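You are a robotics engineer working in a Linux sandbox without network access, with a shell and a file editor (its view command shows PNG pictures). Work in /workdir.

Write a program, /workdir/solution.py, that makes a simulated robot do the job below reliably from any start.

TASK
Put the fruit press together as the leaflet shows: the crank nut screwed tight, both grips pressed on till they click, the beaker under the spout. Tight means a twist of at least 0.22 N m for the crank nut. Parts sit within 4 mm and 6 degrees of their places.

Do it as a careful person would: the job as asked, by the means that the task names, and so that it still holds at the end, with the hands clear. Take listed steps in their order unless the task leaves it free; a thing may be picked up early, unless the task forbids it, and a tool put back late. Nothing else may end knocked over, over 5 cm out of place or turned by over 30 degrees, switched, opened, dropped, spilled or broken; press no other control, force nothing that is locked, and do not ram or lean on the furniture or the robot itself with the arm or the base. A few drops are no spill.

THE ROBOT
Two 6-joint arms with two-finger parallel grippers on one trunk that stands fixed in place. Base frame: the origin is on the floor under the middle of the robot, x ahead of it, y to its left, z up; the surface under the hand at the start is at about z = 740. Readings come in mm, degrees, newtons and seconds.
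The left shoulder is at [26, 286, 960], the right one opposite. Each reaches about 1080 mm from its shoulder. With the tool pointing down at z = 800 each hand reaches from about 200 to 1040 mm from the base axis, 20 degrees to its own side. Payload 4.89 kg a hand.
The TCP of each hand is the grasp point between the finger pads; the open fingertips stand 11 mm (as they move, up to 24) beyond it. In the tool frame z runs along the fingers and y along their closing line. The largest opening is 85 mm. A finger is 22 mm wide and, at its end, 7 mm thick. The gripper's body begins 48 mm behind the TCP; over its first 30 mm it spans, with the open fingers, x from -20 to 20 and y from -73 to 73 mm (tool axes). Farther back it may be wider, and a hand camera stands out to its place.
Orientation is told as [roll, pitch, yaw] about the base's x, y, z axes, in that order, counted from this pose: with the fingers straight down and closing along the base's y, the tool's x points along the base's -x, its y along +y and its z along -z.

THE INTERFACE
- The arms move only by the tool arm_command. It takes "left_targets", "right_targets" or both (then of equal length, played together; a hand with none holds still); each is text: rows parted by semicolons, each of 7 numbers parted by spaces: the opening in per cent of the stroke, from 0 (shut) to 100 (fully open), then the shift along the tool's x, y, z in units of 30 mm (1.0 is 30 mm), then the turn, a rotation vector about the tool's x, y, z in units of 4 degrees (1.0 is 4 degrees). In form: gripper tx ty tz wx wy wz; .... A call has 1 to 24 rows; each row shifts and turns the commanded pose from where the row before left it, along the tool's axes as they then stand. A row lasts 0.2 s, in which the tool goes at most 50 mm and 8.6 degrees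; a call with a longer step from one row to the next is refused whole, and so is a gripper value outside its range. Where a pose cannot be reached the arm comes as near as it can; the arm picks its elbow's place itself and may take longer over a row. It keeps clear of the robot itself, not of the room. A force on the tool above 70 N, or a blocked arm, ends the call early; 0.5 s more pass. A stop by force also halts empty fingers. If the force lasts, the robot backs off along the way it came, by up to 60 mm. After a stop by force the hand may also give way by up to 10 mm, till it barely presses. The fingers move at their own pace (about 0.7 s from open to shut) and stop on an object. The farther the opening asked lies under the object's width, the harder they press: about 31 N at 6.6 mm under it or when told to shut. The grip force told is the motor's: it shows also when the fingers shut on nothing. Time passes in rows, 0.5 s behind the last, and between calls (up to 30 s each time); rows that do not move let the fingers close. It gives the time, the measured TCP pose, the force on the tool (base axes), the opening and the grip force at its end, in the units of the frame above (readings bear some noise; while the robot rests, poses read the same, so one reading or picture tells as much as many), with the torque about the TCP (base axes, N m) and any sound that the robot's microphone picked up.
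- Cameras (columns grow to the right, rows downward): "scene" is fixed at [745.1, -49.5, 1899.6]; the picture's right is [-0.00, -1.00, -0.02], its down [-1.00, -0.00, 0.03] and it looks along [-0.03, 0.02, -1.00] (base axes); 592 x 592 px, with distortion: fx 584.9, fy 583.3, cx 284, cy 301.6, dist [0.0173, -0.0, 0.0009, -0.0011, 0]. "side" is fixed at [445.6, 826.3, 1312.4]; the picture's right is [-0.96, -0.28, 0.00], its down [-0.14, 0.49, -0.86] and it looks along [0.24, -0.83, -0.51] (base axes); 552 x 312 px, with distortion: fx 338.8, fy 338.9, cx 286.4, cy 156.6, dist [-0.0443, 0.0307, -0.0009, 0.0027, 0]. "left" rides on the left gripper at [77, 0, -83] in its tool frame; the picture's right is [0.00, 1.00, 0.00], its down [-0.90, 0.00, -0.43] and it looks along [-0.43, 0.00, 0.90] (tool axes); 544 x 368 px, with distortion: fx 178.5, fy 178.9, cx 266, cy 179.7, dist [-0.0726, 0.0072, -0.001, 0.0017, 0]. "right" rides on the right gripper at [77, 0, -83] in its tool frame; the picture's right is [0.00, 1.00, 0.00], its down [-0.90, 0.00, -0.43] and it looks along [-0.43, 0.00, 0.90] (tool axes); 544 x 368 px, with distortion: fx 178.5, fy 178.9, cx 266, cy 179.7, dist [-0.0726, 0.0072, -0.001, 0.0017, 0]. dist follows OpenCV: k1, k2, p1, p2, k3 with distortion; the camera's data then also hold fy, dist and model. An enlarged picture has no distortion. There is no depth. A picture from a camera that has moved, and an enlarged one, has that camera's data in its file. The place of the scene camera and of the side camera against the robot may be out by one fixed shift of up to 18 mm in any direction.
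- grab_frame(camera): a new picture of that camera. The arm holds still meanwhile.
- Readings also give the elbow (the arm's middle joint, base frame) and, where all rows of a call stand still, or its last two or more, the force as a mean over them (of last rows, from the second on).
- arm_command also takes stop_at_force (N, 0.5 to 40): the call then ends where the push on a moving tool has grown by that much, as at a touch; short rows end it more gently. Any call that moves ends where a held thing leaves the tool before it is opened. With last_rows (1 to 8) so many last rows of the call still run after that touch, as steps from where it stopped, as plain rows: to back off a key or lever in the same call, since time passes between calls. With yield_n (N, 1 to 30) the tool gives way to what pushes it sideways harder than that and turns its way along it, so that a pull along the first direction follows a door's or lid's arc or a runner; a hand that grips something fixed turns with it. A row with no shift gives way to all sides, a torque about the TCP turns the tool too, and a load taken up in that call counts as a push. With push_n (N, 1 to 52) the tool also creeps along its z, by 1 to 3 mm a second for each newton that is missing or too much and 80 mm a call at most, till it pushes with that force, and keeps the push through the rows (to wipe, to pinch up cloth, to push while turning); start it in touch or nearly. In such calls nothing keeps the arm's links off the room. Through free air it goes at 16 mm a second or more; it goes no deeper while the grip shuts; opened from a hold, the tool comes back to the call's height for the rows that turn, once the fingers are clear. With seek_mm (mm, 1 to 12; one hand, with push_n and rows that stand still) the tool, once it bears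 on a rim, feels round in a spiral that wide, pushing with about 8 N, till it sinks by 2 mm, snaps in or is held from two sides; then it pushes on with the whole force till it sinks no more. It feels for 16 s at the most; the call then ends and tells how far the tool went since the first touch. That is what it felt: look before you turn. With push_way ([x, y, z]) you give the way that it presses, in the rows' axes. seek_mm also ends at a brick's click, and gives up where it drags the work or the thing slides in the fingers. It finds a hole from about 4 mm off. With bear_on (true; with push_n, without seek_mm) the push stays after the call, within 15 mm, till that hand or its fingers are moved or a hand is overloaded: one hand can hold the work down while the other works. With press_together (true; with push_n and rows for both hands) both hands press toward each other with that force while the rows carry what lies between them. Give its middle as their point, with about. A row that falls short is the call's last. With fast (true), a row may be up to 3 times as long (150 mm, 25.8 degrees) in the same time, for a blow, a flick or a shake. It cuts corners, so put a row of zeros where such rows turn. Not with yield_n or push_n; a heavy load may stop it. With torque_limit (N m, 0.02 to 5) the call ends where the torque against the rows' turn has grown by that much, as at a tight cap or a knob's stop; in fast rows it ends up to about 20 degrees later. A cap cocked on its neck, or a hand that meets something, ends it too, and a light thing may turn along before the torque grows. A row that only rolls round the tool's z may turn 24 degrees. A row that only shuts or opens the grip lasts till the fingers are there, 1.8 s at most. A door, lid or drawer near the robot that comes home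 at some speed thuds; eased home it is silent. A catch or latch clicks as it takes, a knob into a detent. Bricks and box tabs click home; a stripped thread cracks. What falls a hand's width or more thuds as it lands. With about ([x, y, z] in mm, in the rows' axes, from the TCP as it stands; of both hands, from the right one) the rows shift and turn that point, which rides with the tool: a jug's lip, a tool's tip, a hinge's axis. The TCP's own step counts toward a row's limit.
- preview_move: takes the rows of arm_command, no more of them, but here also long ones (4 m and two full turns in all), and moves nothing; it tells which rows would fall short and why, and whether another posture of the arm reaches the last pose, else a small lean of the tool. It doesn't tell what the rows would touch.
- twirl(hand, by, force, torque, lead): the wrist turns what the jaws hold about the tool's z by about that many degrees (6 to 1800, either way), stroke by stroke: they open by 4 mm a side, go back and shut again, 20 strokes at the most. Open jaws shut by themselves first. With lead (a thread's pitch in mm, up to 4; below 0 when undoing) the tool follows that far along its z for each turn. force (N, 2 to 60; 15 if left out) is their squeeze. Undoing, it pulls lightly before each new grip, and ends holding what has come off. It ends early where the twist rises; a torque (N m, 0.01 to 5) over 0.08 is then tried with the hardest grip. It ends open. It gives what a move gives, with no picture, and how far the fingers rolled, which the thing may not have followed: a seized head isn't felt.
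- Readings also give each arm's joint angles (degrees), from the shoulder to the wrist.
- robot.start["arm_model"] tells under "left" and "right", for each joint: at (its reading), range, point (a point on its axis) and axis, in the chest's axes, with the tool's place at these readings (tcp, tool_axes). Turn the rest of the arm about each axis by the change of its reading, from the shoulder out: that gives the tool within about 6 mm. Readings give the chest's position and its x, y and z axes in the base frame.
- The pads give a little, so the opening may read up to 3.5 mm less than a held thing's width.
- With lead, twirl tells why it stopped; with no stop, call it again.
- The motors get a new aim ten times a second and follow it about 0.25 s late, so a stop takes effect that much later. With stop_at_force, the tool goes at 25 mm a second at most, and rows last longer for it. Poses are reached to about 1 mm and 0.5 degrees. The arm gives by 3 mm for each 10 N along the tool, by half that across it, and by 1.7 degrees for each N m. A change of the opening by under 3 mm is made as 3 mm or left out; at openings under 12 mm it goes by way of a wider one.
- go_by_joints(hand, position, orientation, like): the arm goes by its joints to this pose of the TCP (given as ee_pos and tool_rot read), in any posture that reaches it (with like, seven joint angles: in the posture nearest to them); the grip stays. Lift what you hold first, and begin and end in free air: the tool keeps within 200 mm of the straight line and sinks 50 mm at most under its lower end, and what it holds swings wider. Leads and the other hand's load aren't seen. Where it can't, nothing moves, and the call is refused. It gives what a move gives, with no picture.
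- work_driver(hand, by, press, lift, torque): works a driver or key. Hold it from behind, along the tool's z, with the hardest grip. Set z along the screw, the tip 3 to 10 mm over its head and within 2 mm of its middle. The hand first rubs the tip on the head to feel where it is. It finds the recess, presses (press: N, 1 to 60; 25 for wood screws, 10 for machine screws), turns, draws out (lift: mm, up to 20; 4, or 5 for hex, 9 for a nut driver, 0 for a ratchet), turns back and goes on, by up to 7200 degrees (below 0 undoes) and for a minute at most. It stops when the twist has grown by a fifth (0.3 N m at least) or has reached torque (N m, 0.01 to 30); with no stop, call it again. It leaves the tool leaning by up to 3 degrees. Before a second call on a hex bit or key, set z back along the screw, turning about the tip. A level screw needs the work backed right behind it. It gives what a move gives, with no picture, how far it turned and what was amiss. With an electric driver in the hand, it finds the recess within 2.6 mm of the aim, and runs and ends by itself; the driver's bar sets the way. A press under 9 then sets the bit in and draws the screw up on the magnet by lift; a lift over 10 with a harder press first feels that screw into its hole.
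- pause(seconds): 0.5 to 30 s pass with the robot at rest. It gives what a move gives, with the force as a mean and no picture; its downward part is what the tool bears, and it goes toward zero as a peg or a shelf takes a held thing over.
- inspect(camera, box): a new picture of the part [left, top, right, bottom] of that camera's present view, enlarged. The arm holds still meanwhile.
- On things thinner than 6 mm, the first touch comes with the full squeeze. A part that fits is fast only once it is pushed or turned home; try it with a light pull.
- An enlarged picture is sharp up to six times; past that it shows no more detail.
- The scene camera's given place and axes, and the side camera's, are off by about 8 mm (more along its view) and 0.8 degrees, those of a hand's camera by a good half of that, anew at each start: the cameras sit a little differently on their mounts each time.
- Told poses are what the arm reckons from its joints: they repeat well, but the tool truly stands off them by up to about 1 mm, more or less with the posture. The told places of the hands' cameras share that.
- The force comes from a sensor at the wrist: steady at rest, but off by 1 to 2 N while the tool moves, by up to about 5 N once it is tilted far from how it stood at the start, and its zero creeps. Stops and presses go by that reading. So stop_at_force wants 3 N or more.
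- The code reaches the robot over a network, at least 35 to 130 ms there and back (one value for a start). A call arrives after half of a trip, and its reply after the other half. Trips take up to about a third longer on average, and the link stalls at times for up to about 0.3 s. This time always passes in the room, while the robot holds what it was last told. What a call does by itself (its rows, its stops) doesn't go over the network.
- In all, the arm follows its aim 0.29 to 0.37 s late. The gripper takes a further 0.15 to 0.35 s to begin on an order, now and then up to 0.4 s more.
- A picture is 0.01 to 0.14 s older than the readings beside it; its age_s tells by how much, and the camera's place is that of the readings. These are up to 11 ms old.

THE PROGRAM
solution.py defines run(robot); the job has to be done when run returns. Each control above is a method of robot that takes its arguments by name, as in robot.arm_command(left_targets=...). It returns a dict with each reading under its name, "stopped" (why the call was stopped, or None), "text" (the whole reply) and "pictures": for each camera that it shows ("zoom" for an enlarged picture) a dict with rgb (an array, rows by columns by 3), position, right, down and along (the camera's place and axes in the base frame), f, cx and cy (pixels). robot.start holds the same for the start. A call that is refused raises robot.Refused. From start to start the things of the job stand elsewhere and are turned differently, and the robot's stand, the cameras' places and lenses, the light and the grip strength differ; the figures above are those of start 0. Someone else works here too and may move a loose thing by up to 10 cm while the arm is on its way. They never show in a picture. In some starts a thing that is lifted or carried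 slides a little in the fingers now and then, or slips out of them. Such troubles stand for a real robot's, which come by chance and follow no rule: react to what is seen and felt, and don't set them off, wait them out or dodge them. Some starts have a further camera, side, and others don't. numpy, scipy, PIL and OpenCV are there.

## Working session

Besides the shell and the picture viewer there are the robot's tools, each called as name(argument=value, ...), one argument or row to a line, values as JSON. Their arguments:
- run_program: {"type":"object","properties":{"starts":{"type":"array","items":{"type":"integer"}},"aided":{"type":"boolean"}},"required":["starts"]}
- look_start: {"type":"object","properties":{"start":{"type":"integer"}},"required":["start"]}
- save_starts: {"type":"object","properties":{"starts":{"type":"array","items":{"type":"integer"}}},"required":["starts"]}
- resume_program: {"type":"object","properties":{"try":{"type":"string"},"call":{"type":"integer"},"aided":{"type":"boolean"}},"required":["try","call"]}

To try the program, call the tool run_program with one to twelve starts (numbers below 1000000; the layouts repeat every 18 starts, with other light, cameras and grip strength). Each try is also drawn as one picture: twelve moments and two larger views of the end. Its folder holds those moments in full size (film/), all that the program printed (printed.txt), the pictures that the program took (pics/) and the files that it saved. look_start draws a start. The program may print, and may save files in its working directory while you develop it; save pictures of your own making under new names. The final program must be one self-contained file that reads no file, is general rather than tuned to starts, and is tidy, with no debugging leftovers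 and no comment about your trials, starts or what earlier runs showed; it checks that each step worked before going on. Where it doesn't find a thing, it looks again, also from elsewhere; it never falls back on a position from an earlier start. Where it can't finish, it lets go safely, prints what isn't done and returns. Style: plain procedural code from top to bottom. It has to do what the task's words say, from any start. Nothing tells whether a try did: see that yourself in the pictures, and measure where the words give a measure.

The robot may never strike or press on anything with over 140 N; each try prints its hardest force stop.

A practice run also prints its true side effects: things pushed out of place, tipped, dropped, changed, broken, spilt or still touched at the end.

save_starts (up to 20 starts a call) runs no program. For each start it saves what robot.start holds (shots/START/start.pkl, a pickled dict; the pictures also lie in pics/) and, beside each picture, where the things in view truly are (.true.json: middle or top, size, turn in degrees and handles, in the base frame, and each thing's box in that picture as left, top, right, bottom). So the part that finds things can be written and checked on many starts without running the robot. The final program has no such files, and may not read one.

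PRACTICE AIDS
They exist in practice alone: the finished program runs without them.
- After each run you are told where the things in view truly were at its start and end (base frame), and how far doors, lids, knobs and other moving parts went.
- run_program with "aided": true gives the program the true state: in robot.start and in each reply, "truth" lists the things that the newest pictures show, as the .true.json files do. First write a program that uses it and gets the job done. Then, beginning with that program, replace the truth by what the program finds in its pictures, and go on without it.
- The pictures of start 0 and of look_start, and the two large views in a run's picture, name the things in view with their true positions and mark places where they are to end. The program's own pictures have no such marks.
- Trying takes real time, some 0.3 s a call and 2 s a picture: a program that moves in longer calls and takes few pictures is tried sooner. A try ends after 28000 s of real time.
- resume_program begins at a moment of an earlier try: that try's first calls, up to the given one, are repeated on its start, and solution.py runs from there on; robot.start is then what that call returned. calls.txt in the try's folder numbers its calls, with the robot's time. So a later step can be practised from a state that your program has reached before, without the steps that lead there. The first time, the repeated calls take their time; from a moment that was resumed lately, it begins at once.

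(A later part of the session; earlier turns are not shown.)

run_program(
  starts=[1,5,13,4,2,0,12],
)

```text
start 1: the program ran to its end; ended at 771 s after 395 calls; force stops 0; side effects: none; picture: runs/010_start1/film.png
truly, at the start (base frame, mm): drain disc middle [745.0, -120.0, 762.0], turned -90.0 degrees; pressing plate middle [779.0, -285.0, 765.0], turned -16.0 degrees; packing block middle [638.0, -57.0, 770.0], turned 86.0 degrees; packing block middle [616.0, -138.0, 770.0], turned 137.0 degrees; thrust washer middle [585.0, -329.0, 757.0], turned 105.0 degrees; oak stave middle [567.0, 518.0, 753.0], turned -89.0 degrees; oak stave middle [506.0, 348.0, 779.0], turned -90.0 degrees; oak stave middle [609.0, 261.0, 807.0], turned -18.0 degrees; oak stave middle [595.0, 233.0, 807.0], turned -90.0 degrees; oak stave middle [619.0, 328.0, 774.0], turned 102.0 degrees; oak stave middle [608.0, 436.0, 807.0], turned -141.0 degrees; oak stave middle [549.0, 355.0, 776.0], turned -12.0 degrees; oak stave middle [574.0, 306.0, 773.0], turned -78.0 degrees; oak stave middle [493.0, -2.0, 757.0], turned -137.0 degrees; oak stave middle [506.0, 46.0, 757.0], turned -134.0 degrees; iron hoop middle [725.0, 410.0, 761.0], turned -90.0 degrees
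truly, at the end (base frame, mm): drain disc middle [701.0, 81.0, 828.0], turned -111.0 degrees; pressing plate middle [701.0, 80.0, 851.0], turned 62.0 degrees; packing block middle [701.0, 80.0, 882.0], turned 127.0 degrees; packing block middle [701.0, 80.0, 918.0], turned 103.0 degrees; thrust washer middle [701.0, 80.0, 941.0], turned 152.0 degrees; oak stave middle [567.0, 520.0, 752.0], turned -90.0 degrees; oak stave middle [509.0, 348.0, 777.0], turned -90.0 degrees; oak stave middle [608.0, 261.0, 807.0], turned -19.0 degrees; oak stave middle [595.0, 233.0, 807.0], turned -90.0 degrees; oak stave middle [621.0, 330.0, 774.0], turned 102.0 degrees; oak stave middle [608.0, 436.0, 807.0], turned -141.0 degrees; oak stave middle [550.0, 356.0, 775.0], turned -10.0 degrees; oak stave middle [574.0, 307.0, 773.0], turned -82.0 degrees; oak stave middle [493.0, -2.0, 757.0], turned -137.0 degrees; oak stave middle [506.0, 46.0, 757.0], turned -134.0 degrees; iron hoop middle [725.0, 410.0, 761.0], turned -90.0 degrees

start 5: the program ran to its end; ended at 1266 s after 763 calls; force stops 0; side effects: none; picture: runs/010_start5/film.png
truly, at the start (base frame, mm): drain disc middle [605.0, -127.0, 762.0], turned 9.0 degrees; pressing plate middle [545.0, -270.0, 765.0], turned -90.0 degrees; packing block middle [389.0, -64.0, 770.0], turned 1.0 degrees; packing block middle [416.0, -165.0, 770.0], turned -115.0 degrees; thrust washer middle [426.0, -355.0, 755.0], turned 31.0 degrees; oak stave middle [387.0, 518.0, 754.0], turned 99.0 degrees; oak stave middle [366.0, 299.0, 773.0], turned 91.0 degrees; oak stave middle [589.0, 267.0, 757.0], turned -179.0 degrees; oak stave middle [468.0, 213.0, 757.0], turned 125.0 degrees; oak stave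 middle [305.0, 30.0, 757.0], turned -148.0 degrees; oak stave middle [410.0, 439.0, 807.0], turned -106.0 degrees; oak stave middle [505.0, 280.0, 774.0], turned 65.0 degrees; oak stave middle [289.0, 187.0, 757.0], turned 59.0 degrees; oak stave middle [477.0, 261.0, 807.0], turned -131.0 degrees; oak stave middle [435.0, 255.0, 766.0], turned 140.0 degrees; iron hoop middle [525.0, 410.0, 761.0], turned -90.0 degrees
truly, at the end (base frame, mm): drain disc middle [500.0, 81.0, 828.0], turned 79.0 degrees; pressing plate middle [500.0, 81.0, 851.0], turned -12.0 degrees; packing block middle [500.0, 81.0, 918.0], turned 82.0 degrees; packing block middle [500.0, 81.0, 882.0], turned -64.0 degrees; thrust washer middle [500.0, 80.0, 941.0], turned 155.0 degrees; oak stave middle [387.0, 520.0, 753.0], turned 97.0 degrees; oak stave middle [366.0, 299.0, 773.0], turned 91.0 degrees; oak stave middle [589.0, 267.0, 757.0], turned -179.0 degrees; oak stave middle [468.0, 213.0, 757.0], turned 125.0 degrees; oak stave middle [305.0, 30.0, 757.0], turned -148.0 degrees; oak stave middle [410.0, 439.0, 807.0], turned -106.0 degrees; oak stave middle [505.0, 280.0, 774.0], turned 49.0 degrees; oak stave middle [289.0, 187.0, 757.0], turned 59.0 degrees; oak stave middle [477.0, 261.0, 807.0], turned -131.0 degrees; oak stave middle [436.0, 255.0, 765.0], turned 141.0 degrees; iron hoop middle [525.0, 410.0, 761.0], turned -90.0 degrees
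Not done: grip

start 13: the program ran to its end; ended at 896 s after 461 calls; force stops 0; side effects: none; picture: runs/010_start13/film.png
truly, at the start (base frame, mm): drain disc middle [814.0, -116.0, 762.0], turned -121.0 degrees; pressing plate middle [745.0, -270.0, 765.0], turned -90.0 degrees; packing block middle [596.0, -68.0, 770.0], turned 7.0 degrees; packing block middle [596.0, -213.0, 770.0], turned -52.0 degrees; thrust washer middle [625.0, -290.0, 757.0], turned -90.0 degrees; oak stave middle [549.0, 463.0, 757.0], turned 175.0 degrees; oak stave middle [550.0, 384.0, 807.0], turned -151.0 degrees; oak stave middle [534.0, 183.0, 764.0], turned 166.0 degrees; oak stave middle [504.0, 284.0, 807.0], turned -90.0 degrees; oak stave middle [749.0, 276.0, 757.0], turned 122.0 degrees; oak stave middle [477.0, 348.0, 757.0], turned 174.0 degrees; oak stave middle [770.0, 219.0, 757.0], turned 122.0 degrees; oak stave middle [530.0, 289.0, 804.0], turned -93.0 degrees; oak stave middle [509.0, 110.0, 757.0], turned 163.0 degrees; oak stave middle [484.0, -44.0, 757.0], turned 129.0 degrees; iron hoop middle [707.0, 405.0, 761.0], turned 88.0 degrees
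truly, at the end (base frame, mm): drain disc middle [700.0, 81.0, 828.0], turned -150.0 degrees; pressing plate middle [700.0, 80.0, 851.0], turned -7.0 degrees; packing block middle [700.0, 80.0, 882.0], turned 67.0 degrees; packing block middle [701.0, 80.0, 918.0], turned 24.0 degrees; thrust washer middle [700.0, 80.0, 941.0], turned -10.0 degrees; oak stave middle [549.0, 463.0, 757.0], turned 175.0 degrees; oak stave middle [550.0, 384.0, 807.0], turned -151.0 degrees; oak stave middle [534.0, 184.0, 764.0], turned 166.0 degrees; oak stave middle [504.0, 284.0, 807.0], turned -90.0 degrees; oak stave middle [749.0, 276.0, 757.0], turned 122.0 degrees; oak stave middle [477.0, 348.0, 757.0], turned 174.0 degrees; oak stave middle [770.0, 219.0, 757.0], turned 122.0 degrees; oak stave middle [530.0, 289.0, 803.0], turned -91.0 degrees; oak stave middle [509.0, 110.0, 757.0], turned 163.0 degrees; oak stave middle [484.0, -44.0, 757.0], turned 129.0 degrees; iron hoop middle [707.0, 405.0, 761.0], turned 88.0 degrees

start 4: the program ran to its end; ended at 1364 s after 658 calls; force stops 0; side effects: none; picture: runs/010_start4/film.png
truly, at the start (base frame, mm): drain disc middle [751.0, -88.0, 762.0], turned 7.0 degrees; pressing plate middle [814.0, -247.0, 765.0], turned 0.0 degrees; packing block middle [646.0, -12.0, 770.0], turned -5.0 degrees; packing block middle [571.0, -154.0, 770.0], turned -81.0 degrees; thrust washer middle [673.0, -303.0, 756.0], turned -99.0 degrees; oak stave middle [529.0, 527.0, 757.0], turned 168.0 degrees; oak stave middle [554.0, 458.0, 807.0], turned -90.0 degrees; oak stave middle [690.0, 333.0, 757.0], turned -179.0 degrees; oak stave middle [569.0, 273.0, 799.0], turned 176.0 degrees; oak stave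 middle [534.0, 217.0, 757.0], turned 48.0 degrees; oak stave middle [578.0, 433.0, 773.0], turned -52.0 degrees; oak stave middle [664.0, 452.0, 807.0], turned 11.0 degrees; oak stave middle [731.0, 291.0, 757.0], turned 11.0 degrees; oak stave middle [754.0, 362.0, 807.0], turned -167.0 degrees; oak stave middle [531.0, 371.0, 766.0], turned -87.0 degrees; iron hoop middle [775.0, 460.0, 761.0], turned -90.0 degrees
truly, at the end (base frame, mm): drain disc middle [750.0, 130.0, 828.0], turned -24.0 degrees; pressing plate middle [750.0, 129.0, 851.0], turned 66.0 degrees; packing block middle [749.0, 130.0, 918.0], turned 53.0 degrees; packing block middle [750.0, 130.0, 882.0], turned -106.0 degrees; thrust washer middle [750.0, 129.0, 941.0], turned 0.0 degrees; oak stave middle [685.0, 130.0, 873.0], turned -90.0 degrees; oak stave middle [802.0, 91.0, 873.0], turned -126.0 degrees; oak stave middle [697.0, 168.0, 873.0], turned -126.0 degrees; oak stave middle [815.0, 129.0, 873.0], turned 90.0 degrees; oak stave middle [730.0, 192.0, 873.0], turned 18.0 degrees; oak stave middle [770.0, 192.0, 873.0], turned 162.0 degrees; oak stave middle [803.0, 168.0, 873.0], turned -54.0 degrees; oak stave middle [697.0, 91.0, 873.0], turned 126.0 degrees; oak stave middle [770.0, 69.0, 873.0], turned -162.0 degrees; oak stave middle [730.0, 67.0, 873.0], turned 162.0 degrees; iron hoop middle [750.0, 130.0, 921.0], turned -135.0 degrees
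CRASH

start 2: the program ran to its end; ended at 926 s after 504 calls; force stops 0; side effects: fp stave5 is still touched; picture: runs/010_start2/film.png
truly, at the start (base frame, mm): drain disc middle [541.0, -149.0, 762.0], turned 90.0 degrees; pressing plate middle [569.0, -321.0, 765.0], turned -105.0 degrees; packing block middle [368.0, -123.0, 770.0], turned 166.0 degrees; packing block middle [375.0, -250.0, 770.0], turned -90.0 degrees; thrust washer middle [384.0, -386.0, 757.0], turned 72.0 degrees; oak stave middle [295.0, 449.0, 807.0], turned -152.0 degrees; oak stave middle [299.0, 237.0, 807.0], turned 71.0 degrees; oak stave middle [512.0, 263.0, 757.0], turned -89.0 degrees; oak stave middle [391.0, 173.0, 757.0], turned -140.0 degrees; oak stave middle [254.0, 104.0, 757.0], turned 32.0 degrees; oak stave middle [226.0, 446.0, 757.0], turned -35.0 degrees; oak stave middle [235.0, 138.0, 770.0], turned -43.0 degrees; oak stave middle [247.0, 52.0, 807.0], turned -130.0 degrees; oak stave middle [505.0, 215.0, 757.0], turned 73.0 degrees; oak stave middle [510.0, 171.0, 757.0], turned 87.0 degrees; iron hoop middle [475.0, 360.0, 761.0], turned -90.0 degrees
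truly, at the end (base frame, mm): drain disc middle [451.0, 30.0, 828.0], turned 65.0 degrees; pressing plate middle [451.0, 30.0, 851.0], turned -16.0 degrees; packing block middle [451.0, 30.0, 918.0], turned 133.0 degrees; packing block middle [451.0, 30.0, 882.0], turned -33.0 degrees; thrust washer middle [384.0, -386.0, 757.0], turned 72.0 degrees; oak stave middle [295.0, 449.0, 807.0], turned -152.0 degrees; oak stave middle [515.0, 29.0, 873.0], turned -90.0 degrees; oak stave middle [430.0, -32.0, 873.0], turned -18.0 degrees; oak stave middle [471.0, 92.0, 873.0], turned 162.0 degrees; oak stave middle [470.0, -31.0, 873.0], turned 18.0 degrees; oak stave middle [226.0, 446.0, 883.0], turned -36.0 degrees; oak stave middle [503.0, 68.0, 873.0], turned -54.0 degrees; oak stave middle [503.0, -9.0, 873.0], turned -126.0 degrees; oak stave middle [430.0, 92.0, 873.0], turned 18.0 degrees; oak stave middle [397.0, -8.0, 873.0], turned 126.0 degrees; iron hoop middle [475.0, 360.0, 761.0], turned -90.0 degrees
Not done: stave

start 0: the program ran to its end; ended at 1374 s after 673 calls; force stops 0; side effects: none; picture: runs/010_start0/film.png
truly, at the start (base frame, mm): drain disc middle [845.0, -220.0, 762.0], turned -90.0 degrees; pressing plate middle [845.0, -370.0, 765.0], turned -90.0 degrees; packing block middle [695.0, -167.0, 770.0], turned -46.0 degrees; packing block middle [725.0, -300.0, 770.0], turned -90.0 degrees; thrust washer middle [635.0, -356.0, 757.0], turned -130.0 degrees; oak stave middle [633.0, 356.0, 807.0], turned -125.0 degrees; oak stave middle [664.0, 37.0, 763.0], turned 162.0 degrees; oak stave middle [648.0, 247.0, 757.0], turned -8.0 degrees; oak stave middle [735.0, 133.0, 757.0], turned 169.0 degrees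; oak stave middle [793.0, 99.0, 767.0], turned 173.0 degrees; oak stave middle [710.0, 376.0, 757.0], turned 4.0 degrees; oak stave middle [682.0, 308.0, 807.0], turned -90.0 degrees; oak stave middle [632.0, 308.0, 807.0], turned -111.0 degrees; oak stave middle [891.0, 125.0, 757.0], turned -178.0 degrees; oak stave middle [870.0, 106.0, 766.0], turned -174.0 degrees; iron hoop middle [796.0, 266.0, 761.0], turned -83.0 degrees
truly, at the end (base frame, mm): drain disc middle [801.0, -20.0, 828.0], turned -128.0 degrees; pressing plate middle [799.0, -20.0, 851.0], turned -25.0 degrees; packing block middle [801.0, -20.0, 882.0], turned 4.0 degrees; packing block middle [801.0, -20.0, 918.0], turned -11.0 degrees; thrust washer middle [635.0, -356.0, 757.0], turned -130.0 degrees; oak stave middle [864.0, -20.0, 873.0], turned 90.0 degrees; oak stave middle [779.0, -82.0, 873.0], turned 162.0 degrees; oak stave middle [646.0, 195.0, 757.0], turned -7.0 degrees; oak stave middle [820.0, -82.0, 873.0], turned -162.0 degrees; oak stave middle [820.0, 42.0, 873.0], turned -18.0 degrees; oak stave middle [780.0, 42.0, 873.0], turned 18.0 degrees; oak stave middle [852.0, -58.0, 873.0], turned 54.0 degrees; oak stave middle [748.0, -59.0, 873.0], turned 126.0 degrees; oak stave middle [891.0, 125.0, 757.0], turned -178.0 degrees; oak stave middle [852.0, 18.0, 873.0], turned 126.0 degrees; iron hoop middle [796.0, 266.0, 761.0], turned -83.0 degrees
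Not done: stave

start 12: the program ran to its end; ended at 1674 s after 823 calls; force stops 0; side effects: none; picture: runs/010_start12/film.png
truly, at the start (base frame, mm): drain disc middle [595.0, -170.0, 762.0], turned -90.0 degrees; pressing plate middle [654.0, -329.0, 765.0], turned -10.0 degrees; packing block middle [497.0, -195.0, 770.0], turned 17.0 degrees; packing block middle [529.0, -276.0, 770.0], turned -179.0 degrees; thrust washer middle [517.0, -390.0, 757.0], turned 66.0 degrees; oak stave middle [397.0, 368.0, 757.0], turned -5.0 degrees; oak stave middle [509.0, 228.0, 757.0], turned -78.0 degrees; oak stave middle [540.0, 197.0, 807.0], turned 73.0 degrees; oak stave middle [574.0, 222.0, 774.0], turned 162.0 degrees; oak stave middle [373.0, -144.0, 757.0], turned -72.0 degrees; oak stave middle [408.0, 451.0, 807.0], turned 68.0 degrees; oak stave middle [454.0, 116.0, 761.0], turned 171.0 degrees; oak stave middle [570.0, 149.0, 757.0], turned 88.0 degrees; oak stave middle [394.0, 283.0, 807.0], turned 22.0 degrees; oak stave middle [350.0, -73.0, 757.0], turned 8.0 degrees; iron hoop middle [575.0, 360.0, 761.0], turned -90.0 degrees
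truly, at the end (base frame, mm): drain disc middle [551.0, 30.0, 828.0], turned -118.0 degrees; pressing plate middle [550.0, 31.0, 851.0], turned 63.0 degrees; packing block middle [550.0, 30.0, 918.0], turned 93.0 degrees; packing block middle [550.0, 31.0, 882.0], turned -106.0 degrees; thrust washer middle [550.0, 30.0, 941.0], turned 136.0 degrees; oak stave middle [486.0, 30.0, 873.0], turned -90.0 degrees; oak stave middle [570.0, -31.0, 873.0], turned -162.0 degrees; oak stave middle [602.0, -8.0, 873.0], turned 54.0 degrees; oak stave middle [531.0, 92.0, 873.0], turned 18.0 degrees; oak stave middle [531.0, -31.0, 873.0], turned 163.0 degrees; oak stave middle [602.0, 69.0, 873.0], turned -54.0 degrees; oak stave middle [498.0, -8.0, 873.0], turned -54.0 degrees; oak stave middle [498.0, 69.0, 873.0], turned -126.0 degrees; oak stave middle [615.0, 30.0, 873.0], turned -90.0 degrees; oak stave middle [570.0, 92.0, 873.0], turned 162.0 degrees; iron hoop middle [550.0, 31.0, 921.0], turned -57.0 degrees
```

```bash
cd /workdir; sed -n '/STEP 14/,$p' runs/010_start12/log.txt | cut -c1-330
```

```text
1195#613 STEP 14 cpu 212
1203#619 update [575.5 360.  761.5] 95 3 1 ho81
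1203#619 pick hoop left [575.4 360.2 761.3] size 14 28 cost 2.3 tilt 0 True
1210#621   feel left False 0.0 [-0.2, -0.4, 0.3] [ 0.3 -0.1 -0.2 -0.2  0.2 -0.1]
1210#622   last look 0.41 0.1
1212#623   feel left False 0.0 [-0.4, 0.0, 0.0] [ 0.1  0.2 -0.1 -0.2  0.1 -0.1]
1214#624   shut 12.9 32.2 [-0.3, 0.4, 0.2]
1217#625   lifted None 12.9 [0.0, -0.1, -2.4] [0.13, -0.1, 0.0]
1231#632   held left hoop [0.7 0.6 0.5 0.3] [-0.5 -0.1  0.9  0.6  0.2  0. ]
1234#634   feel left False 0.0 [-0.4, 0.1, -2.0] [ 0.3  0.5  0.   0.   0.1 -0.1]
1237#640   sight hoop [0.7 0.7] [ 0.5  1.5 -1.3 -0.   0.4 -0. ]
1237#640 STEP 15 cpu 214
1244#646 update [ 516.2 -389.9  756.6] 95 3 2 gr70 wa60
1244#646 pick washer right [ 516.8 -389.4  756.4] size 40 54 cost 2.3 tilt 4 True
1250#648   feel right False 0.0 [0.5, 0.5, 0.9] [-0.2 -0.1 -0.1  0.   0.2 -0.1]
1250#649   last look 0.47 0.7
1252#650   feel right False 0.0 [0.5, 0.8, 1.1] [-0.1 -0.4  0.1  0.2  0.1 -0. ]
1254#651   shut 39.1 31.9 [0.6, 0.8, 0.9]
1258#652   lifted None 39.1 [0.8, 0.6, -0.6] [-0.08, 0.09, 0.0]
1271#657   anchor right [ 0.5 -0.2 -0. ] 0.33
1271#659   held right washer [0.4 0.3 0.2 0.3] [-0.8 -0.2  1.1  3.  -1.4  0. ]
1275#661   feel right False 0.0 [0.6, 0.4, 3.4] [-0.6  0.3 -1.3  0.3 -0.1  0.1]
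1278#665   anchor right [ 0.3 -0.2  0.1] 0.34
1278#667   sight washer [0.8 0.8] [-0.1  0.3  0.2  0.4 -0.7  2.7]
1278#667 STEP 16 cpu 216
1285#673 update [ 377.3 -242.4  765.4] 95 3 1 cr64
1285#673 pick crank right [ 377.6 -242.8  765.3] size 32 46 cost 2.4 tilt 1 True
1291#675   feel right False 0.0 [0.2, 0.2, 0.9] [ 0.3  0.5 -0.2  0.  -0.1 -0.3]
1291#676   last look 0.37 0.5
1294#677   feel right False 0.0 [0.3, 0.8, 1.0] [-0.1 -0.   0.2  0.3 -0.   0.2]
1296#678   shut 31.5 31.6 [0.3, 0.3, 1.0]
1299#679   lifted None 31.5 [-0.1, 0.6, -1.8] [-0.08, -0.01, -0.01]
1303#683   anchor right [ 0.4 -0.3  0.3] 0.33
1303#685   held right crank [0.4 0.3 0.3 0.3] [ 0.3 -0.5 -0.8  1.2  1.4 -0.2]
1308#687   feel right True 13.9 [0.2, 0.2, -0.9] [  0.2  -0.  -13.9   0.1  -0.1  -0. ]
1309#688   turn [ -0.6  -0.  244.5] [-1.0, -3.8, 3.0] [-0.06, 0.02, 0.04] 41.0
1311#689   turn [ -0.4   0.3 244.4] [-0.7, -3.4, 2.2] [-0.05, 0.03, 0.05] 81.6
1313#690   turn [ -0.1   0.6 244.2] [-3.4, -4.2, 2.9] [-0.1, 0.04, 0.04] 121.8
1316#693     reply twirl ['fingers rolled: 360.0', 'strokes: 3'] ['stopped', 'text', 'fingers rolled', 'strokes', 'pictures']
1347#693   twirl [ -0.   -0.  241.3] None 48.3 121.2
1347#695   sight crank [0.1 0.3] [-2.2  1.   8.5  0.7  0.5 59.7]
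1347#696     reply twirl ['fingers rolled: 360.0', 'strokes: 3'] ['stopped', 'text', 'fingers rolled', 'strokes', 'pictures']
1377#696   twirl [  0.2   0.6 239.1] None 48.1 121.6
1377#698   sight crank [0.1 0.3] [-2.   0.8  6.8  0.7  0.3 58.3]
1377#699     reply twirl ['fingers rolled: 360.0', 'strokes: 3'] ['stopped', 'text', 'fingers rolled', 'strokes', 'pictures']
1408#699   twirl [ -0.    0.7 237.9] None 48.1 122.0
1408#701   sight crank [0.1 0.3] [-1.9  0.8  4.8  0.7  0.7 57.5]
1408#702     reply twirl ['fingers rolled: 360.0', 'strokes: 3'] ['stopped', 'text', 'fingers rolled', 'strokes', 'pictures']
1438#702   twirl [ -0.    1.1 235.8] None 48.1 121.7
1438#704   sight crank [0.1 0.3] [-1.8  0.7  3.   0.7  0.7 56.3]
1438#705     reply twirl ['fingers rolled: 360.0', 'strokes: 3'] ['stopped', 'text', 'fingers rolled', 'strokes', 'pictures']
1468#705   twirl [ -0.2   0.5 233.8] None 47.6 121.5
1468#707   sight crank [0.1 0.3] [-2.1  0.7  0.9  0.8  0.5 53.1]
1468#708     reply twirl ['fingers rolled: 256.0', 'strokes: 4', 'stopped: the twist at the wrist rose to the torque asked for'] ['stopped', 'text', 'fingers rolled', 'strokes', 'pictures']
1506#708   twirl [  0.3   0.3 232.3] the twist at the wrist rose to the torque asked for 47.6 -36.0
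1506#710   sight crank [0.  0.1] [  0.7  -0.5  -0.4  -0.6   1.7 145.2]
1509#716   sight crank [0.3 0.6] [ -0.3  -0.1   0.    0.4   1.  145.1]
1509#716 STEP 17 cpu 219
1518#722 update [ 337.8 -343.5  763.5] 95 3 1 gr76
1518#722 pick grip right [ 337.3 -343.5  763.3] size 23 37 cost 3.5 tilt 38 True
1523#724   feel right False 0.0 [1.7, 2.1, 0.8] [-0.4 -0.1  0.4 -0.2  0.1 -0.2]
1523#725   last look 0.37 0.3
1526#726   feel right False 0.0 [1.6, 2.0, 0.9] [-0.3 -0.3 -0.7 -0.  -0.  -0.1]
1527#727   shut 22.1 32.1 [1.6, 2.3, 1.1]
1530#728   lifted None 22.1 [1.9, 2.3, 0.2] [-0.24, 0.19, 0.31]
1543#733   anchor right [ 0.4  0.4 -0.2] 0.17
1543#735   held right grip [0.5 0.4 0.4 0.2] [ 0.6  0.2  1.2  0.5  1.5 -0.5]
1546#737   feel right False 0.0 [-0.5, 0.8, 7.6] [-1.8  0.2 -2.1  0.  -0.5  0.1]
1550#741   anchor right [-0.4  0.2  0.6] 0.32
1550#743   sight grip [0.6 0.7] [ 0.1  0.   2.9  0.3  0.5 -1.1]
1558#745   feel right True 12.9 [0.0, 0.0, 2.3] [  0.   -0.3 -12.9   0.2  -0.1  -0.2]
1559#746   pressed 15 0.45381223746971955 [-0.5, -0.1, 15.5]
1559#747     reply arm_command ['heard: snap'] ['stopped', 'text', 'heard', 'pictures']
1561#747   pressed 30 -0.5461877625302805 [-2.4, -2.2, 30.0]
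1563#748   pressed 48 -0.6461877625303032 [-3.9, -4.0, 49.0]
1564#751   anchor right [ 0.3 -0.3  0.4] 0.24
1564#753   sight grip [0.5 0.5] [-0.3  0.6  0.4  3.3  2.2  3.7]
1564#753 STEP 18 cpu 222
1575#760 update [ 458.5 -353.5  762.9] 95 3 1 gr79
1575#760 pick grip right [ 458.7 -353.6  763.1] size 23 37 cost 5.0 tilt 9 True
1580#762   feel right False 0.0 [0.0, 0.8, 1.7] [ 0.1  0.7 -0.   0.2  0.3  0.1]
1580#763   last look 0.37 0.3
1582#764   feel right False 0.0 [0.1, 0.9, 1.9] [ 0.2 -0.1 -0.1 -0.1 -0.1  0.2]
1584#765   shut 22.8 32.0 [0.6, 0.6, 2.0]
1587#766   lifted None 22.8 [0.2, 0.8, 1.1] [-0.12, 0.04, -0.03]
1597#771   anchor right [ 0.4 -1.1 -0.6] 0.01
1597#773   held right grip [0.3 0.3 0.1 0.2] [ 0.1 -0.5  0.  -0.4 -1.8 -1.4]
1599#775     reply arm_command ['heard: snap'] ['stopped', 'text', 'heard', 'pictures']
1600#775   feel right False 0.0 [-0.3, 4.2, 9.8] [ 2.   0.4  0.7 -0.   0.   0. ]
1604#779   anchor right [-1.  -0.7  0.2] 0.2
1604#781   anchor left [-0.4  0.4 -0.4] 0.35
1604#781   sight grip [0.7 0.7] [0.8 0.3 0.7 0.9 0.1 2.9]
1614#784   feel right True 13.7 [0.6, 0.7, 2.2] [  0.   -0.1 -13.7   0.1  -0.1  -0.1]
1616#785   pressed 15 -0.7688248781273614 [-0.9, -0.2, 16.3]
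1617#786   pressed 30 -0.8688248781272705 [-2.9, -1.5, 28.8]
1619#787   pressed 48 -0.9688248781272932 [-3.3, -3.0, 48.1]
1620#790   anchor right [ 0.1 -0.4  0.1] 0.35
1620#792   sight grip [0.6 0.6] [ 0.5 -0.6  0.7  0.6  0.5  0.2]
1620#792 STEP 19 cpu 225
1637#800 update [605.4 203.6 773.4] 95 3 1 be60
1637#800 pick beaker left [605.2 203.6 773.2] size 45 59 cost 3.1 tilt 20 True
1644#802   feel left False 0.0 [-0.9, -0.1, -0.7] [ 0.4 -0.1  0.6 -0.2 -0.1  0.2]
1644#803   last look 0.34 0.5
1646#804   feel left False 0.0 [-1.2, -0.2, -0.7] [ 0.1 -0.1 -0.4 -0.2 -0.2 -0.1]
1649#805   shut 46.5 31.8 [-1.1, 0.6, 1.7]
1652#806   lifted None 46.5 [-0.6, 0.1, -1.7] [0.04, -0.11, -0.03]
1662#811   anchor left [-0.6  0.2  0.2] 0.32
1662#813   held left beaker [0.3 0.3 0.3 0.2] [-0.   0.5  0.2 -0.9  0.8  0.3]
1666#815   feel left False 0.0 [0.0, 0.3, -1.1] [-0.1  0.1  0.5  0.   0.2  0.2]
1669#816   feel left False 0.0 [-0.7, 0.6, -1.3] [-0.7  0.   0.2 -0.   0.1  0.1]
1670#817   feel left True 3.1 [0.3, 0.8, -0.7] [-1.3 -0.1 -2.8 -0.1  0.   0.1]
1673#823   anchor right [ 0.4  1.2 -1.2] 0.33
1673#823   sight beaker [0.5 0.5] [ 0.  -1.  -0.1 -1.7  0.2  2.3]
1673#823 END cpu 228
```

```bash
cd /workdir; for s in 1 5 13 4 2 0 12; do echo == $s; grep -E "SETBACK|CRASH|slide|slid|sought" runs/010_start$s/log.txt | cut -c1-170; done; tail -12 runs/010_start4/log.txt | cut -c1-250
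```

```text
== 1
732#356 SETBACK the beaker sticks 5 mm short of its place
744#367 SETBACK the beaker sticks 5 mm short of its place
756#378 SETBACK the beaker sticks 6 mm short of its place
== 5
250#144 SETBACK the block has moved
299#177 SETBACK the block is gone from its place
726#349 SETBACK there is no clear way
806#415 SETBACK no grip is to be seen
880#473 SETBACK no grip is to be seen
953#531 SETBACK no grip is to be seen
1030#589 SETBACK no grip is to be seen
1106#647 SETBACK no grip is to be seen
1187#705 SETBACK no grip is to be seen
1266#763 SETBACK no grip is to be seen
== 13
217#119 SETBACK the plate is not in the fingers as it should be
222#120 SETBACK the plate is not in the fingers as it should be
505#304 SETBACK the crank is not in the fingers as it should be
== 4
830#440   sought ['chest position: [-0.2, 0.2, 960.1]', 'chest axes: [[1.0, 0.0, 0.0002], [0.0, 1.0, 0.0], [-0.0002, 0.0, 1.0]]'] 1.2 [-3.6  2.3 -1.2  0.9 -0.3 -0.8]
1363#658 CRASH Traceback (most recent call last):
== 2
378#225 SETBACK the stave has moved
508#299 SETBACK the stave has moved
889#484   sought ['chest axes: [[1.0, 0.0, 0.0001], [0.0, 1.0, 0.0], [-0.0001, 0.0, 1.0]]', 'stopped in row 2 (right hand): it sank and bears again, or is held from two s
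926#504 SETBACK there is no clear way
926#504 SETBACK there is no clear way
926#504 SETBACK there is no clear way
926#504 SETBACK there is no clear way
926#504 SETBACK there is no clear way
926#504 SETBACK there is no clear way
926#504 SETBACK there is no clear way
926#504 SETBACK there is no clear way
== 0
221#115 SETBACK the plate is not in the fingers as it should be
226#116 SETBACK the plate is not in the fingers as it should be
501#273 SETBACK the stave has moved
518#283 SETBACK the stave has moved
537#293 SETBACK the stave has moved
557#303 SETBACK the stave has moved
1207#606 slide left [648.3 247.5 783.1] [-0.  0.  0.  0.  0.  6.] [-164.1  -17.2   -0.     0.     0.     6. ]
1226#611   slid [-2.6, 8.2, 10.6] [ 0.1  2.3 11.  -1.  -0.   0.1]
1227#612 SETBACK the stave cannot be grasped
1237#618 SETBACK the stave is gone from its place
1249#624 slide left [650.5 228.2 784.1] [ 0. -0.  0.  0.  0.  6.] [-144.2  -15.2   -0.     0.     0.     6. ]
1270#629   slid [-1.7, 1.7, 3.4] [-0.7  0.9 11.5 -0.1 -0.   0. ]
1271#630 SETBACK the stave cannot be grasped
1281#636 SETBACK the stave is gone from its place
1311#648 SETBACK the fingers did not close on the stave
1325#655 SETBACK the stave cannot be grasped
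1342#661 slide left [645.4 212.6 782.7] [ 0. -0.  0.  0.  0.  3.] [-129.8   -6.8    0.     0.     0.     3. ]
1361#666   slid [-0.4, -0.6, -0.2] [-0.2 -0.8  6.5 -0.1  0.1  0. ]
1362#667 SETBACK the stave cannot be grasped
1374#673 SETBACK the stave is gone from its place
== 12
825#447   sought ['chest position: [-0.3, 0.1, 960.1]', 'chest axes: [[1.0, 0.0, 0.0003], [0.0, 1.0, -0.0001], [-0.0003, 0.0001, 1.0]]'] 1.6 [-5.7  2.  -1.7  0.6  0.6  1.
918#497 slide left [397.4 367.8 783.3] [ 0.  0.  0.  0.  0. -0.] [59.8  4.9  0.   0.   0.   0. ]
938#502   slid [-0.5, -4.6, 7.4] [-0.6  0.7  1.2 -0.8 -0.   0.2]
940#503 SETBACK the stave cannot be grasped
951#509 slide left [398. 368. 782.] [0. 0. 0. 0. 0. 3.] [59.9  3.1 -0.   0.   0.   3. ]
970#514   slid [-1.9, -5.0, 10.8] [-0.3  1.2  0.  -0.8 -0.   0.3]
972#515 SETBACK the stave cannot be grasped
982#521 slide left [397.8 368.6 782.7] [ 0.  0.  0.  0.  0. -0.] [59.8  4.9  0.   0.   0.  -0. ]
1002#526   slid [-1.5, -4.6, 7.2] [-0.1  0.7  0.3 -0.5 -0.1 -0.1]
1003#527 SETBACK the stave cannot be grasped
1014#533 slide left [398.3 368.4 780.7] [0. 0. 0. 0. 0. 3.] [59.9  3.1 -0.   0.   0.   3. ]
1032#538   slid [-1.3, -5.3, 8.1] [-0.3  1.1 -1.5 -0.4 -0.   0.3]
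1033#539 SETBACK the stave cannot be grasped
1043#545 slide left [397.8 368.8 782. ] [0. 0. 0. 0. 0. 3.] [54.9  2.9 -0.   0.   0.   3. ]
1062#550   slid [0.1, -4.6, 6.3] [ 0.   0.2 -0.4 -0.6  0.  -0. ]
1063#551 SETBACK the stave cannot be grasped
1072#557 slide left [397.8 368.8 782.7] [-0.  0.  0.  0.  0.  3.] [54.9  2.9 -0.   0.   0.   3. ]
1088#562   slid [-0.5, -5.0, 7.9] [ 0.   0.4  0.4 -0.7 -0.   0.1]
1090#563 SETBACK the stave cannot be grasped
1100#569 slide left [397.9 369.3 783.1] [0. 0. 0. 0. 0. 0.] [59.8  4.6  0.   0.   0.  -0. ]
1116#574   slid [-0.6, -6.4, 10.6] [-0.2  1.9  0.8 -0.7 -0.   0.1]
1118#575 SETBACK the stave cannot be grasped
    try: _run(robot)
         ~~~~^^^^^^^
  File "solution.py", line 1850, in run
    do_step(step)
    ~~~~~~~^^^^^^
  File "solution.py", line 1823, in do_step
    seen = step.finish(hand, step, place)
  File "solution.py", line 1796, in click_on
    T = min(tools, key=lambda T: effort(hand, joints_for(hand, T)))
ValueError: min() iterable argument is empty

1363#658 END cpu 146
```

View /workdir/runs/010_start12/film.png

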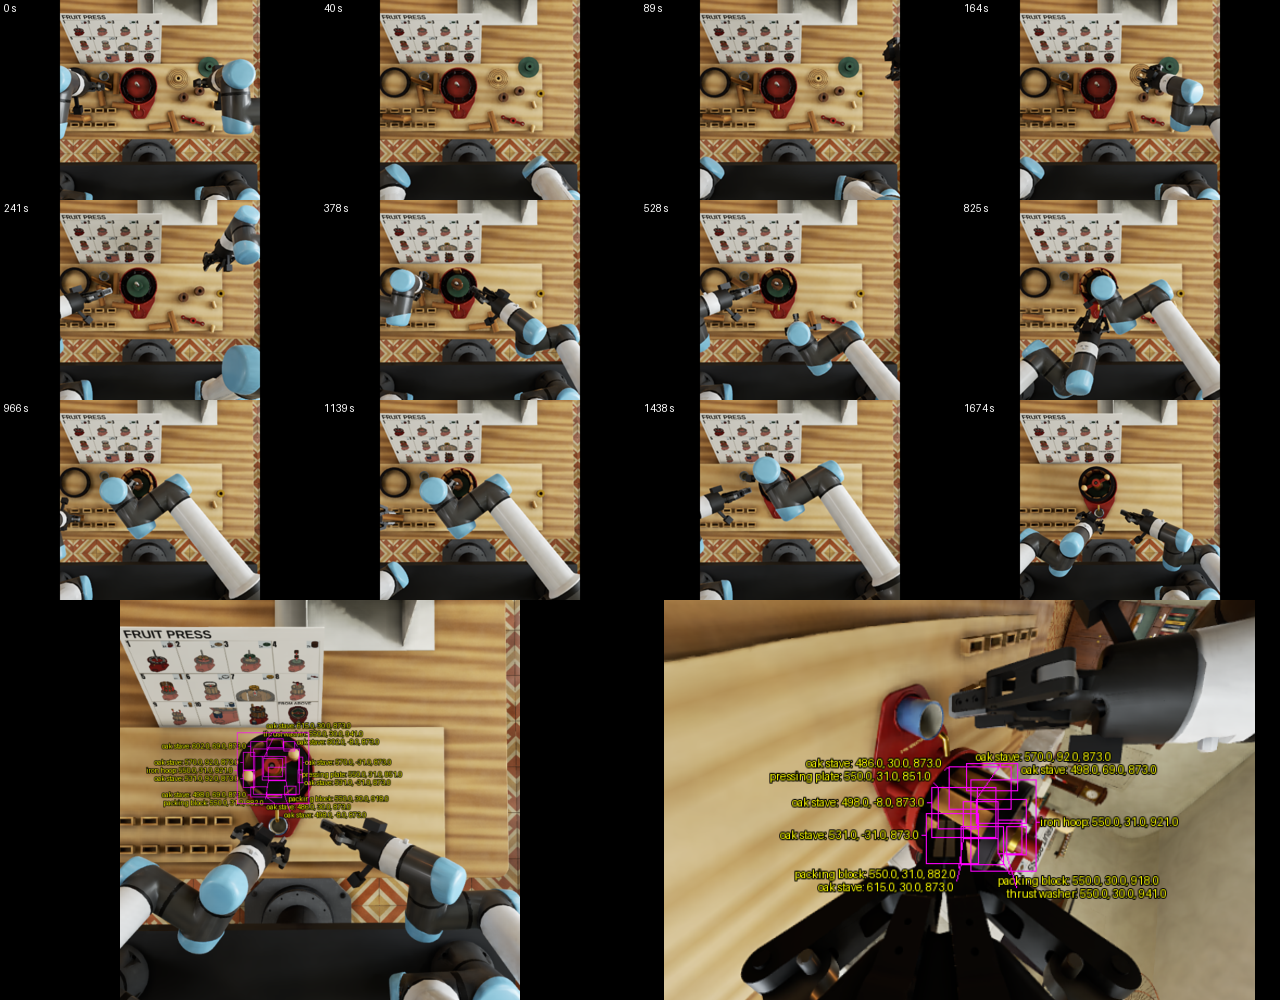

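```bash
cd /workdir; ls runs/010_start12 | grep -v "^v0\|state"; ls runs/010_start12/film; sed -n '/STEP 11/,/STEP 14/p' runs/010_start12/log.txt | grep -v "anchor\|last look" | cut -c1-200 | head -60
```

```text
calls.txt
film
film.png
log.txt
pics
printed.txt
solution.py
00_0s.png
01_40s.png
02_89s.png
03_164s.png
04_241s.png
05_378s.png
06_528s.png
07_825s.png
08_966s.png
09_1139s.png
10_1438s.png
11_1674s.png
724#413 STEP 11 cpu 111
750#421 update [454.3 115.8 762.2] 95 3 1 st76
750#421 pick stave left [454.3 115.9 761.6] size 31 45 cost 8.0 tilt 24 False
758#423   feel left False 0.0 [0.5, 0.6, 0.8] [-0.5 -0.   0.6 -0.1  0.   0.2]
761#425   feel left False 0.0 [0.2, 0.6, 0.4] [-0.3 -0.3 -0.4 -0.2 -0.3  0.1]
763#426   shut 30.8 32.0 [0.3, 0.4, 0.6]
766#427   lifted None 30.8 [0.2, 0.9, -0.3] [-0.1, 0.01, 0.03]
775#431   held left stave [0.4 0.4 0.3 0.3] [ 0.2  0.8 -0.4  0.1 -0.7 -0.2]
778#433   feel right False 0.0 [3.1, 2.5, 1.1] [-0.5  0.  -0.4 -0.1  0.1  0.3]
780#434   taken 9.9 [2.6, 2.6, 0.9] [-0.35, 0.12, 0.53]
800#444   held right stave [0.5 0.5 0.5 0.4] [-0.5 -0.2  0.4 -0.5 -0.4 -0. ]
808#446   feel right True 9.8 [2.2, 0.9, 0.4] [-0.2  0.7 -9.8  0.2  0.2  0.5]
808#447     reply arm_command ['the right tool went since the first touch: [4.0, -3.4, -5.3]'] ['stopped', 'text', 'the right tool went since the first touch', 'pictures']
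825#447   sought ['chest position: [-0.3, 0.1, 960.1]', 'chest axes: [[1.0, 0.0, 0.0003], [0.0, 1.0, -0.0001], [-0.0003, 0.0001, 1.0]]'] 1.6 [-5.7  2.  -1.7  0.6  0.6  1.1]
829#453   sight stave [0.6 0.7] [-0.1 -0.1  0.6  0.5 -0.5  0.5]
829#453 STEP 12 cpu 128
850#461 update [570.  148.9 756.5] 95 3 2 st74 be52
850#461 pick stave left [570.5 148.7 757.1] size 31 40 cost 12.4 tilt 20 False
859#463   feel left False 0.0 [-0.4, -0.2, 0.9] [-0.1 -0.1  0.1 -0.1  0.1 -0.1]
862#465   feel left False 0.0 [-0.4, -0.3, 1.1] [ 0.  -0.4 -0.1 -0.1  0.  -0.2]
863#466   shut 30.8 31.8 [-0.1, -0.6, 2.0]
866#467   lifted None 30.8 [-0.3, -0.4, 0.6] [0.05, -0.09, 0.01]
875#471   held left stave [0.5 0.5 0.4 0.4] [ 0.2  0.4 -1.5 -0.  -0.8  0.1]
879#473   feel right False 0.0 [1.8, 3.1, 1.1] [ 0.1 -0.1  0.3  0.1  0.1  0. ]
880#474   taken 9.9 [2.1, 3.2, 1.1] [-0.32, 0.11, 0.27]
898#483   held right stave [0.5 0.5 0.4 0.3] [-0.3 -0.8 -0.6 -0.1  0.1  0. ]
905#485   feel right True 2.5 [0.7, 0.5, 0.8] [-0.3  0.  -2.5 -0.1 -0.1 -0.1]
908#491   sight stave [0.6 0.6] [ 0.3 -0.4 -0.5  0.5  0.4 -1.4]
908#491 STEP 13 cpu 140
918#497 update [397.3 368.2 757.1] 95 3 1 st74
918#497 slide left [397.4 367.8 783.3] [ 0.  0.  0.  0.  0. -0.] [59.8  4.9  0.   0.   0.   0. ]
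934#500   feel left True 5.0 [-0.2, 0.4, 1.1] [-1.1 -0.4 -4.8  0.   0.   0.1]
938#502   slid [-0.5, -4.6, 7.4] [-0.6  0.7  1.2 -0.8 -0.   0.2]
940#503 SETBACK the stave cannot be grasped
951#509 update [397.5 427.8 757.1] 95 3 1 st76
951#509 slide left [398. 368. 782.] [0. 0. 0. 0. 0. 3.] [59.9  3.1 -0.   0.   0.   3. ]
966#512   feel left True 5.9 [-0.3, -0.3, 1.4] [-0.   0.3 -5.9 -0.  -0.1 -0.1]
970#514   slid [-1.9, -5.0, 10.8] [-0.3  1.2  0.  -0.8 -0.   0.3]
972#515 SETBACK the stave cannot be grasped
982#521 update [399.9 427.9 756.1] 95 3 1 st76
982#521 slide left [397.8 368.6 782.7] [ 0.  0.  0.  0.  0. -0.] [59.8  4.9  0.   0.   0.  -0. ]
998#524   feel left True 5.4 [-0.2, -0.2, 1.1] [-0.1 -0.5 -5.3  0.1 -0.2 -0.3]
1002#526   slid [-1.5, -4.6, 7.2] [-0.1  0.7  0.3 -0.5 -0.1 -0.1]
1003#527 SETBACK the stave cannot be grasped
1014#533 update [397.9 428.6 757.1] 95 3 1 st63
1014#533 slide left [398.3 368.4 780.7] [0. 0. 0. 0. 0. 3.] [59.9  3.1 -0.   0.   0.   3. ]
1028#536   feel left True 7.2 [0.5, -0.1, 1.3] [-0.6  0.2 -7.2  0.1  0.1 -0.1]
1032#538   slid [-1.3, -5.3, 8.1] [-0.3  1.1 -1.5 -0.4 -0.   0.3]
1033#539 SETBACK the stave cannot be grasped
1043#545 update [400.3 428.4 754.8] 95 3 1 st78
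1043#545 slide left [397.8 368.8 782. ] [0. 0. 0. 0. 0. 3.] [54.9  2.9 -0.   0.   0.   3. ]
1058#548   feel left True 5.9 [0.1, 0.1, 0.8] [ 0.  -0.5 -5.8  0.1 -0.1  0.2]
1062#550   slid [0.1, -4.6, 6.3] [ 0.   0.2 -0.4 -0.6  0.  -0. ]
1063#551 SETBACK the stave cannot be grasped
1072#557 update [399.6 423.7 756.5] 95 3 1 st78
1072#557 slide left [397.8 368.8 782.7] [-0.  0.  0.  0.  0.  3.] [54.9  2.9 -0.   0.   0.   3. ]
1085#560   feel left True 5.8 [-0.4, 1.0, 2.9] [-0.3 -0.4 -5.8  0.   0.  -0. ]
1088#562   slid [-0.5, -5.0, 7.9] [ 0.   0.4  0.4 -0.7 -0.   0.1]
1090#563 SETBACK the stave cannot be grasped
1100#569 update [399.7 423.8 756.9] 95 3 1 st71
```

```bash
cd /workdir; f() { sed -n "/^$2#/,/^$3#/p" runs/010_start$1/log.txt | grep -v "anchor" | cut -c1-190; }; sed -n '/^1118#/,/STEP 14/p' runs/010_start12/log.txt | cut -c1-150 | head -8; echo == 13; sed -n '/STEP 1 /,/STEP 2/p' runs/010_start13/log.txt | cut -c1-170; grep -B7 -A6 "SETBACK the crank" runs/010_start13/log.txt | cut -c1-170; echo == 5;  grep -B5 -A1 "SETBACK the block" runs/010_start5/log.txt | cut -c1-170;  grep -B8 -A1 "SETBACK there" runs/010_start5/log.txt | cut -c1-170
```

```text
1118#575 SETBACK the stave cannot be grasped
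1130#581 update [398.  429.3 756.6] 95 3 1 st75
1130#581 pick stave left [397.7 369.7 757.4] size 31 40 cost 26.7 tilt 40 False
1139#583   feel left False 0.0 [0.1, 0.8, 0.9] [ 0.6 -0.1  0.2  0.1  0.   0.3]
1139#584   last look 0.29 0.7
1142#585   feel left False 0.0 [-0.3, 0.7, 0.9] [ 0.   0.3 -0.5  0.1  0.3 -0.4]
1143#586   shut 30.8 31.3 [-0.2, 0.7, 2.0]
1146#587   lifted None 30.8 [-0.3, 0.5, 0.0] [-0.03, -0.06, 0.06]
== 13
189#106 STEP 1 cpu 45
203#113 update [ 745.  -269.7  764.5] 95 3 1 pl77
203#113 pick plate right [ 745.  -269.8  764.1] size 42 56 cost 3.7 tilt 35 True
210#115   feel right False 0.0 [-0.5, -1.0, 0.5] [-0.1 -0.5  0.2  0.2 -0.1 -0.4]
210#116   last look 0.41 0.8
213#117   feel right False 0.0 [-0.7, -1.1, 0.5] [-0.4 -0.4  0.  -0.1  0.2  0.4]
215#118   shut 40.9 39.3 [-0.9, -0.7, 0.1]
215#119     reply arm_command ['stopped in row 8 (right hand): the held thing left the tool; the commanded pose is now the measured one'] ['stopped', 'text', 'stopped in 
217#119   lifted stopped in row 8 (right hand): the held thing left the tool; the commanded pose is now the measured one 18.8 [-0.3, -0.9, -0.2] [0.05, -0.05, 0.07]
217#119   width 18.8 42
217#119 SETBACK the plate is not in the fingers as it should be
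222#120   width 0.0 42
222#120 SETBACK the plate is not in the fingers as it should be
235#128 update [694.6  76.3 771.7] 160 4 0 
307#186 update [649.9  80.4 751.6] 700 32 18 ho82 bl74 st74 gr73 bl72 wa69 gr68 st68 st68 st67 st66 st66 cr64 st63 st63 st59 st55 be54 pl78
324#192 update [ 744.9 -270.3  764. ] 95 3 1 pl75
324#192 pick plate right [ 744.9 -270.3  764.4] size 42 56 cost 3.7 tilt 34 True
330#194   feel right False 0.0 [-0.6, -1.4, -0.2] [ 0.1 -0.3  0.5  0.1  0.  -0.2]
330#195   last look 0.43 0.3
333#196   feel right False 0.0 [-0.5, -1.4, -0.1] [0.1 0.2 0.2 0.2 0.1 0.2]
335#197   shut 40.0 39.5 [-1.5, -1.0, 1.0]
338#198   lifted None 40.0 [-0.4, -1.2, -3.3] [0.06, -0.07, 0.11]
347#204   held right plate [0.5 0.5 0.4 0.3] [-0.3 -0.2 -0.3  0.1 -0.1 -0.1]
355#206   feel right False 0.0 [1.3, 1.0, 1.5] [-1.1  0.2 -1.5  0.  -0.2 -0.1]
358#212   sight plate [0.8 0.8] [ 0.6  0.1  0.9 -0.2 -0.1 -1. ]
358#212 STEP 2 cpu 57
498#300   feel right False 0.0 [-0.3, -0.2, 0.3] [-0.3 -0.4  0.5  0.1 -0.   0.1]
498#301   last look 0.37 0.2
500#302   feel right False 0.0 [-0.3, -0.1, 0.5] [-0.2 -0.5  0.   0.2 -0.2  0.1]
502#303   shut 31.6 40.2 [0.1, 0.0, 0.8]
502#304     reply arm_command ['stopped in row 10 (right hand): the held thing left the tool; the commanded pose is now the measured one'] ['stopped', 'text', 'stopped in
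505#304   lifted stopped in row 10 (right hand): the held thing left the tool; the commanded pose is now the measured one 0.0 [-0.4, -0.1, 0.3] [0.02, -0.09, 0.0]
505#304   width 0.0 32
505#304 SETBACK the crank is not in the fingers as it should be
514#312 update [ 529.4 -145.3  771.7] 160 4 2 gr74 st70 cr68
521#318 update [ 528.  -144.9  764.4] 95 3 1 cr67
521#318 pick crank right [ 528.  -144.8  765.1] size 32 46 cost 2.3 tilt 1 True
527#320   feel right False 0.0 [-0.2, -0.3, 0.4] [ 0.4 -0.4 -0.7 -0.1 -0.   0.2]
527#321   last look 0.37 0.1
530#322   feel right False 0.0 [-0.6, -0.3, 0.5] [ 0.4 -0.6 -0.5 -0.  -0.  -0.4]
== 5
234#135 STEP 2 cpu 48
244#141 update [388.4 -64.  770.3] 95 3 1 bl77
244#141 pick block right [388.5 -63.8 769.7] size 48 62 cost 4.7 tilt 34 True
250#143   feel right False 0.0 [-1.2, 0.0, -0.9] [ 0.4 -0.7 -0.5  0.2  0.2 -0.1]
250#144   last look 0.01 0.9
250#144 SETBACK the block has moved
259#151 update [ 415.5 -165.2  769.9] 95 3 2 bl75 cr64
--
279#163   held right block [0.5 0.5 0.4 0.4] [-0.4  0.7  0.5  0.2 -0.2 -0.1]
286#165   feel right False 0.0 [1.5, -0.9, 4.8] [-1.3  0.6 -1.5  0.1 -0.  -0. ]
289#171   sight block [0.8 0.8] [ 0.7 -0.4  0.1 -0.2 -0.1  1.1]
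289#171 STEP 3 cpu 52
299#177 update [388.5 -63.8 769.7] 95 3 1 bl71
299#177 SETBACK the block is gone from its place
305#183 update [ 464.  -109.4  769.8] 95 3 1 bl73
704#331   anchor right [0.7 0.5 0.2] 0.02
704#333   held right grip [0.3 0.3 0.3 0.2] [ 0.4 -0.9  1.2 -0.9 -7.4 -3.2]
715#338   anchor right [0.  0.7 0.3] 0.01
715#340   held right grip [0.3 0.3 0.3 0.3] [-4.4  1.7 17.5  0.3 -5.3  3.3]
719#342   feel right False 0.0 [2.9, -0.4, -0.7] [-0.6 -0.5  0.1  0.1 -0.1  0.2]
719#343     reply arm_command ['heard: thud'] ['stopped', 'text', 'heard', 'pictures']
722#346   anchor right [ 0.2 -0.1 -0.6] 0.21
722#348   sight grip [0.2 0.2] [-0.4 -0.9 -0.3 -0.4  3.1 -0.4]
726#349 SETBACK there is no clear way
736#357 update [ 361.1 -257.6  771.7] 160 4 0 
```

```bash
cd /workdir; sed -n '/STEP 18/,/SETBACK/p' runs/010_start5/log.txt | cut -c1-170 | head -9; python - <<'E'
import cv2,numpy as np
ims=[cv2.imread(f'/workdir/runs/010_start5/{n}.jpg') for n in('v0333_held','v0340_held','v0348_sight')]
cv2.imwrite('/workdir/tmp/a.png',np.vstack(ims))
E
```

```text
671#315 STEP 18 cpu 62
681#321 update [ 361.1 -257.6  763.2] 95 3 1 gr74
681#321 pick grip right [ 361.6 -257.3  763.2] size 23 37 cost 5.1 tilt 8 True
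687#323   feel right False 0.0 [0.7, -0.5, 0.7] [-0.4  1.  -0.3  0.2  0.   0.2]
687#324   last look 0.33 0.3
690#325   feel right False 0.0 [0.6, -0.4, 0.4] [ 0.6  0.4  0.2 -0.2  0.1  0.1]
691#326   shut 22.7 39.7 [0.2, -0.3, 0.5]
694#327   lifted None 22.7 [0.6, -0.3, -0.5] [0.03, 0.09, 0.01]
704#331   anchor right [0.7 0.5 0.2] 0.02
```

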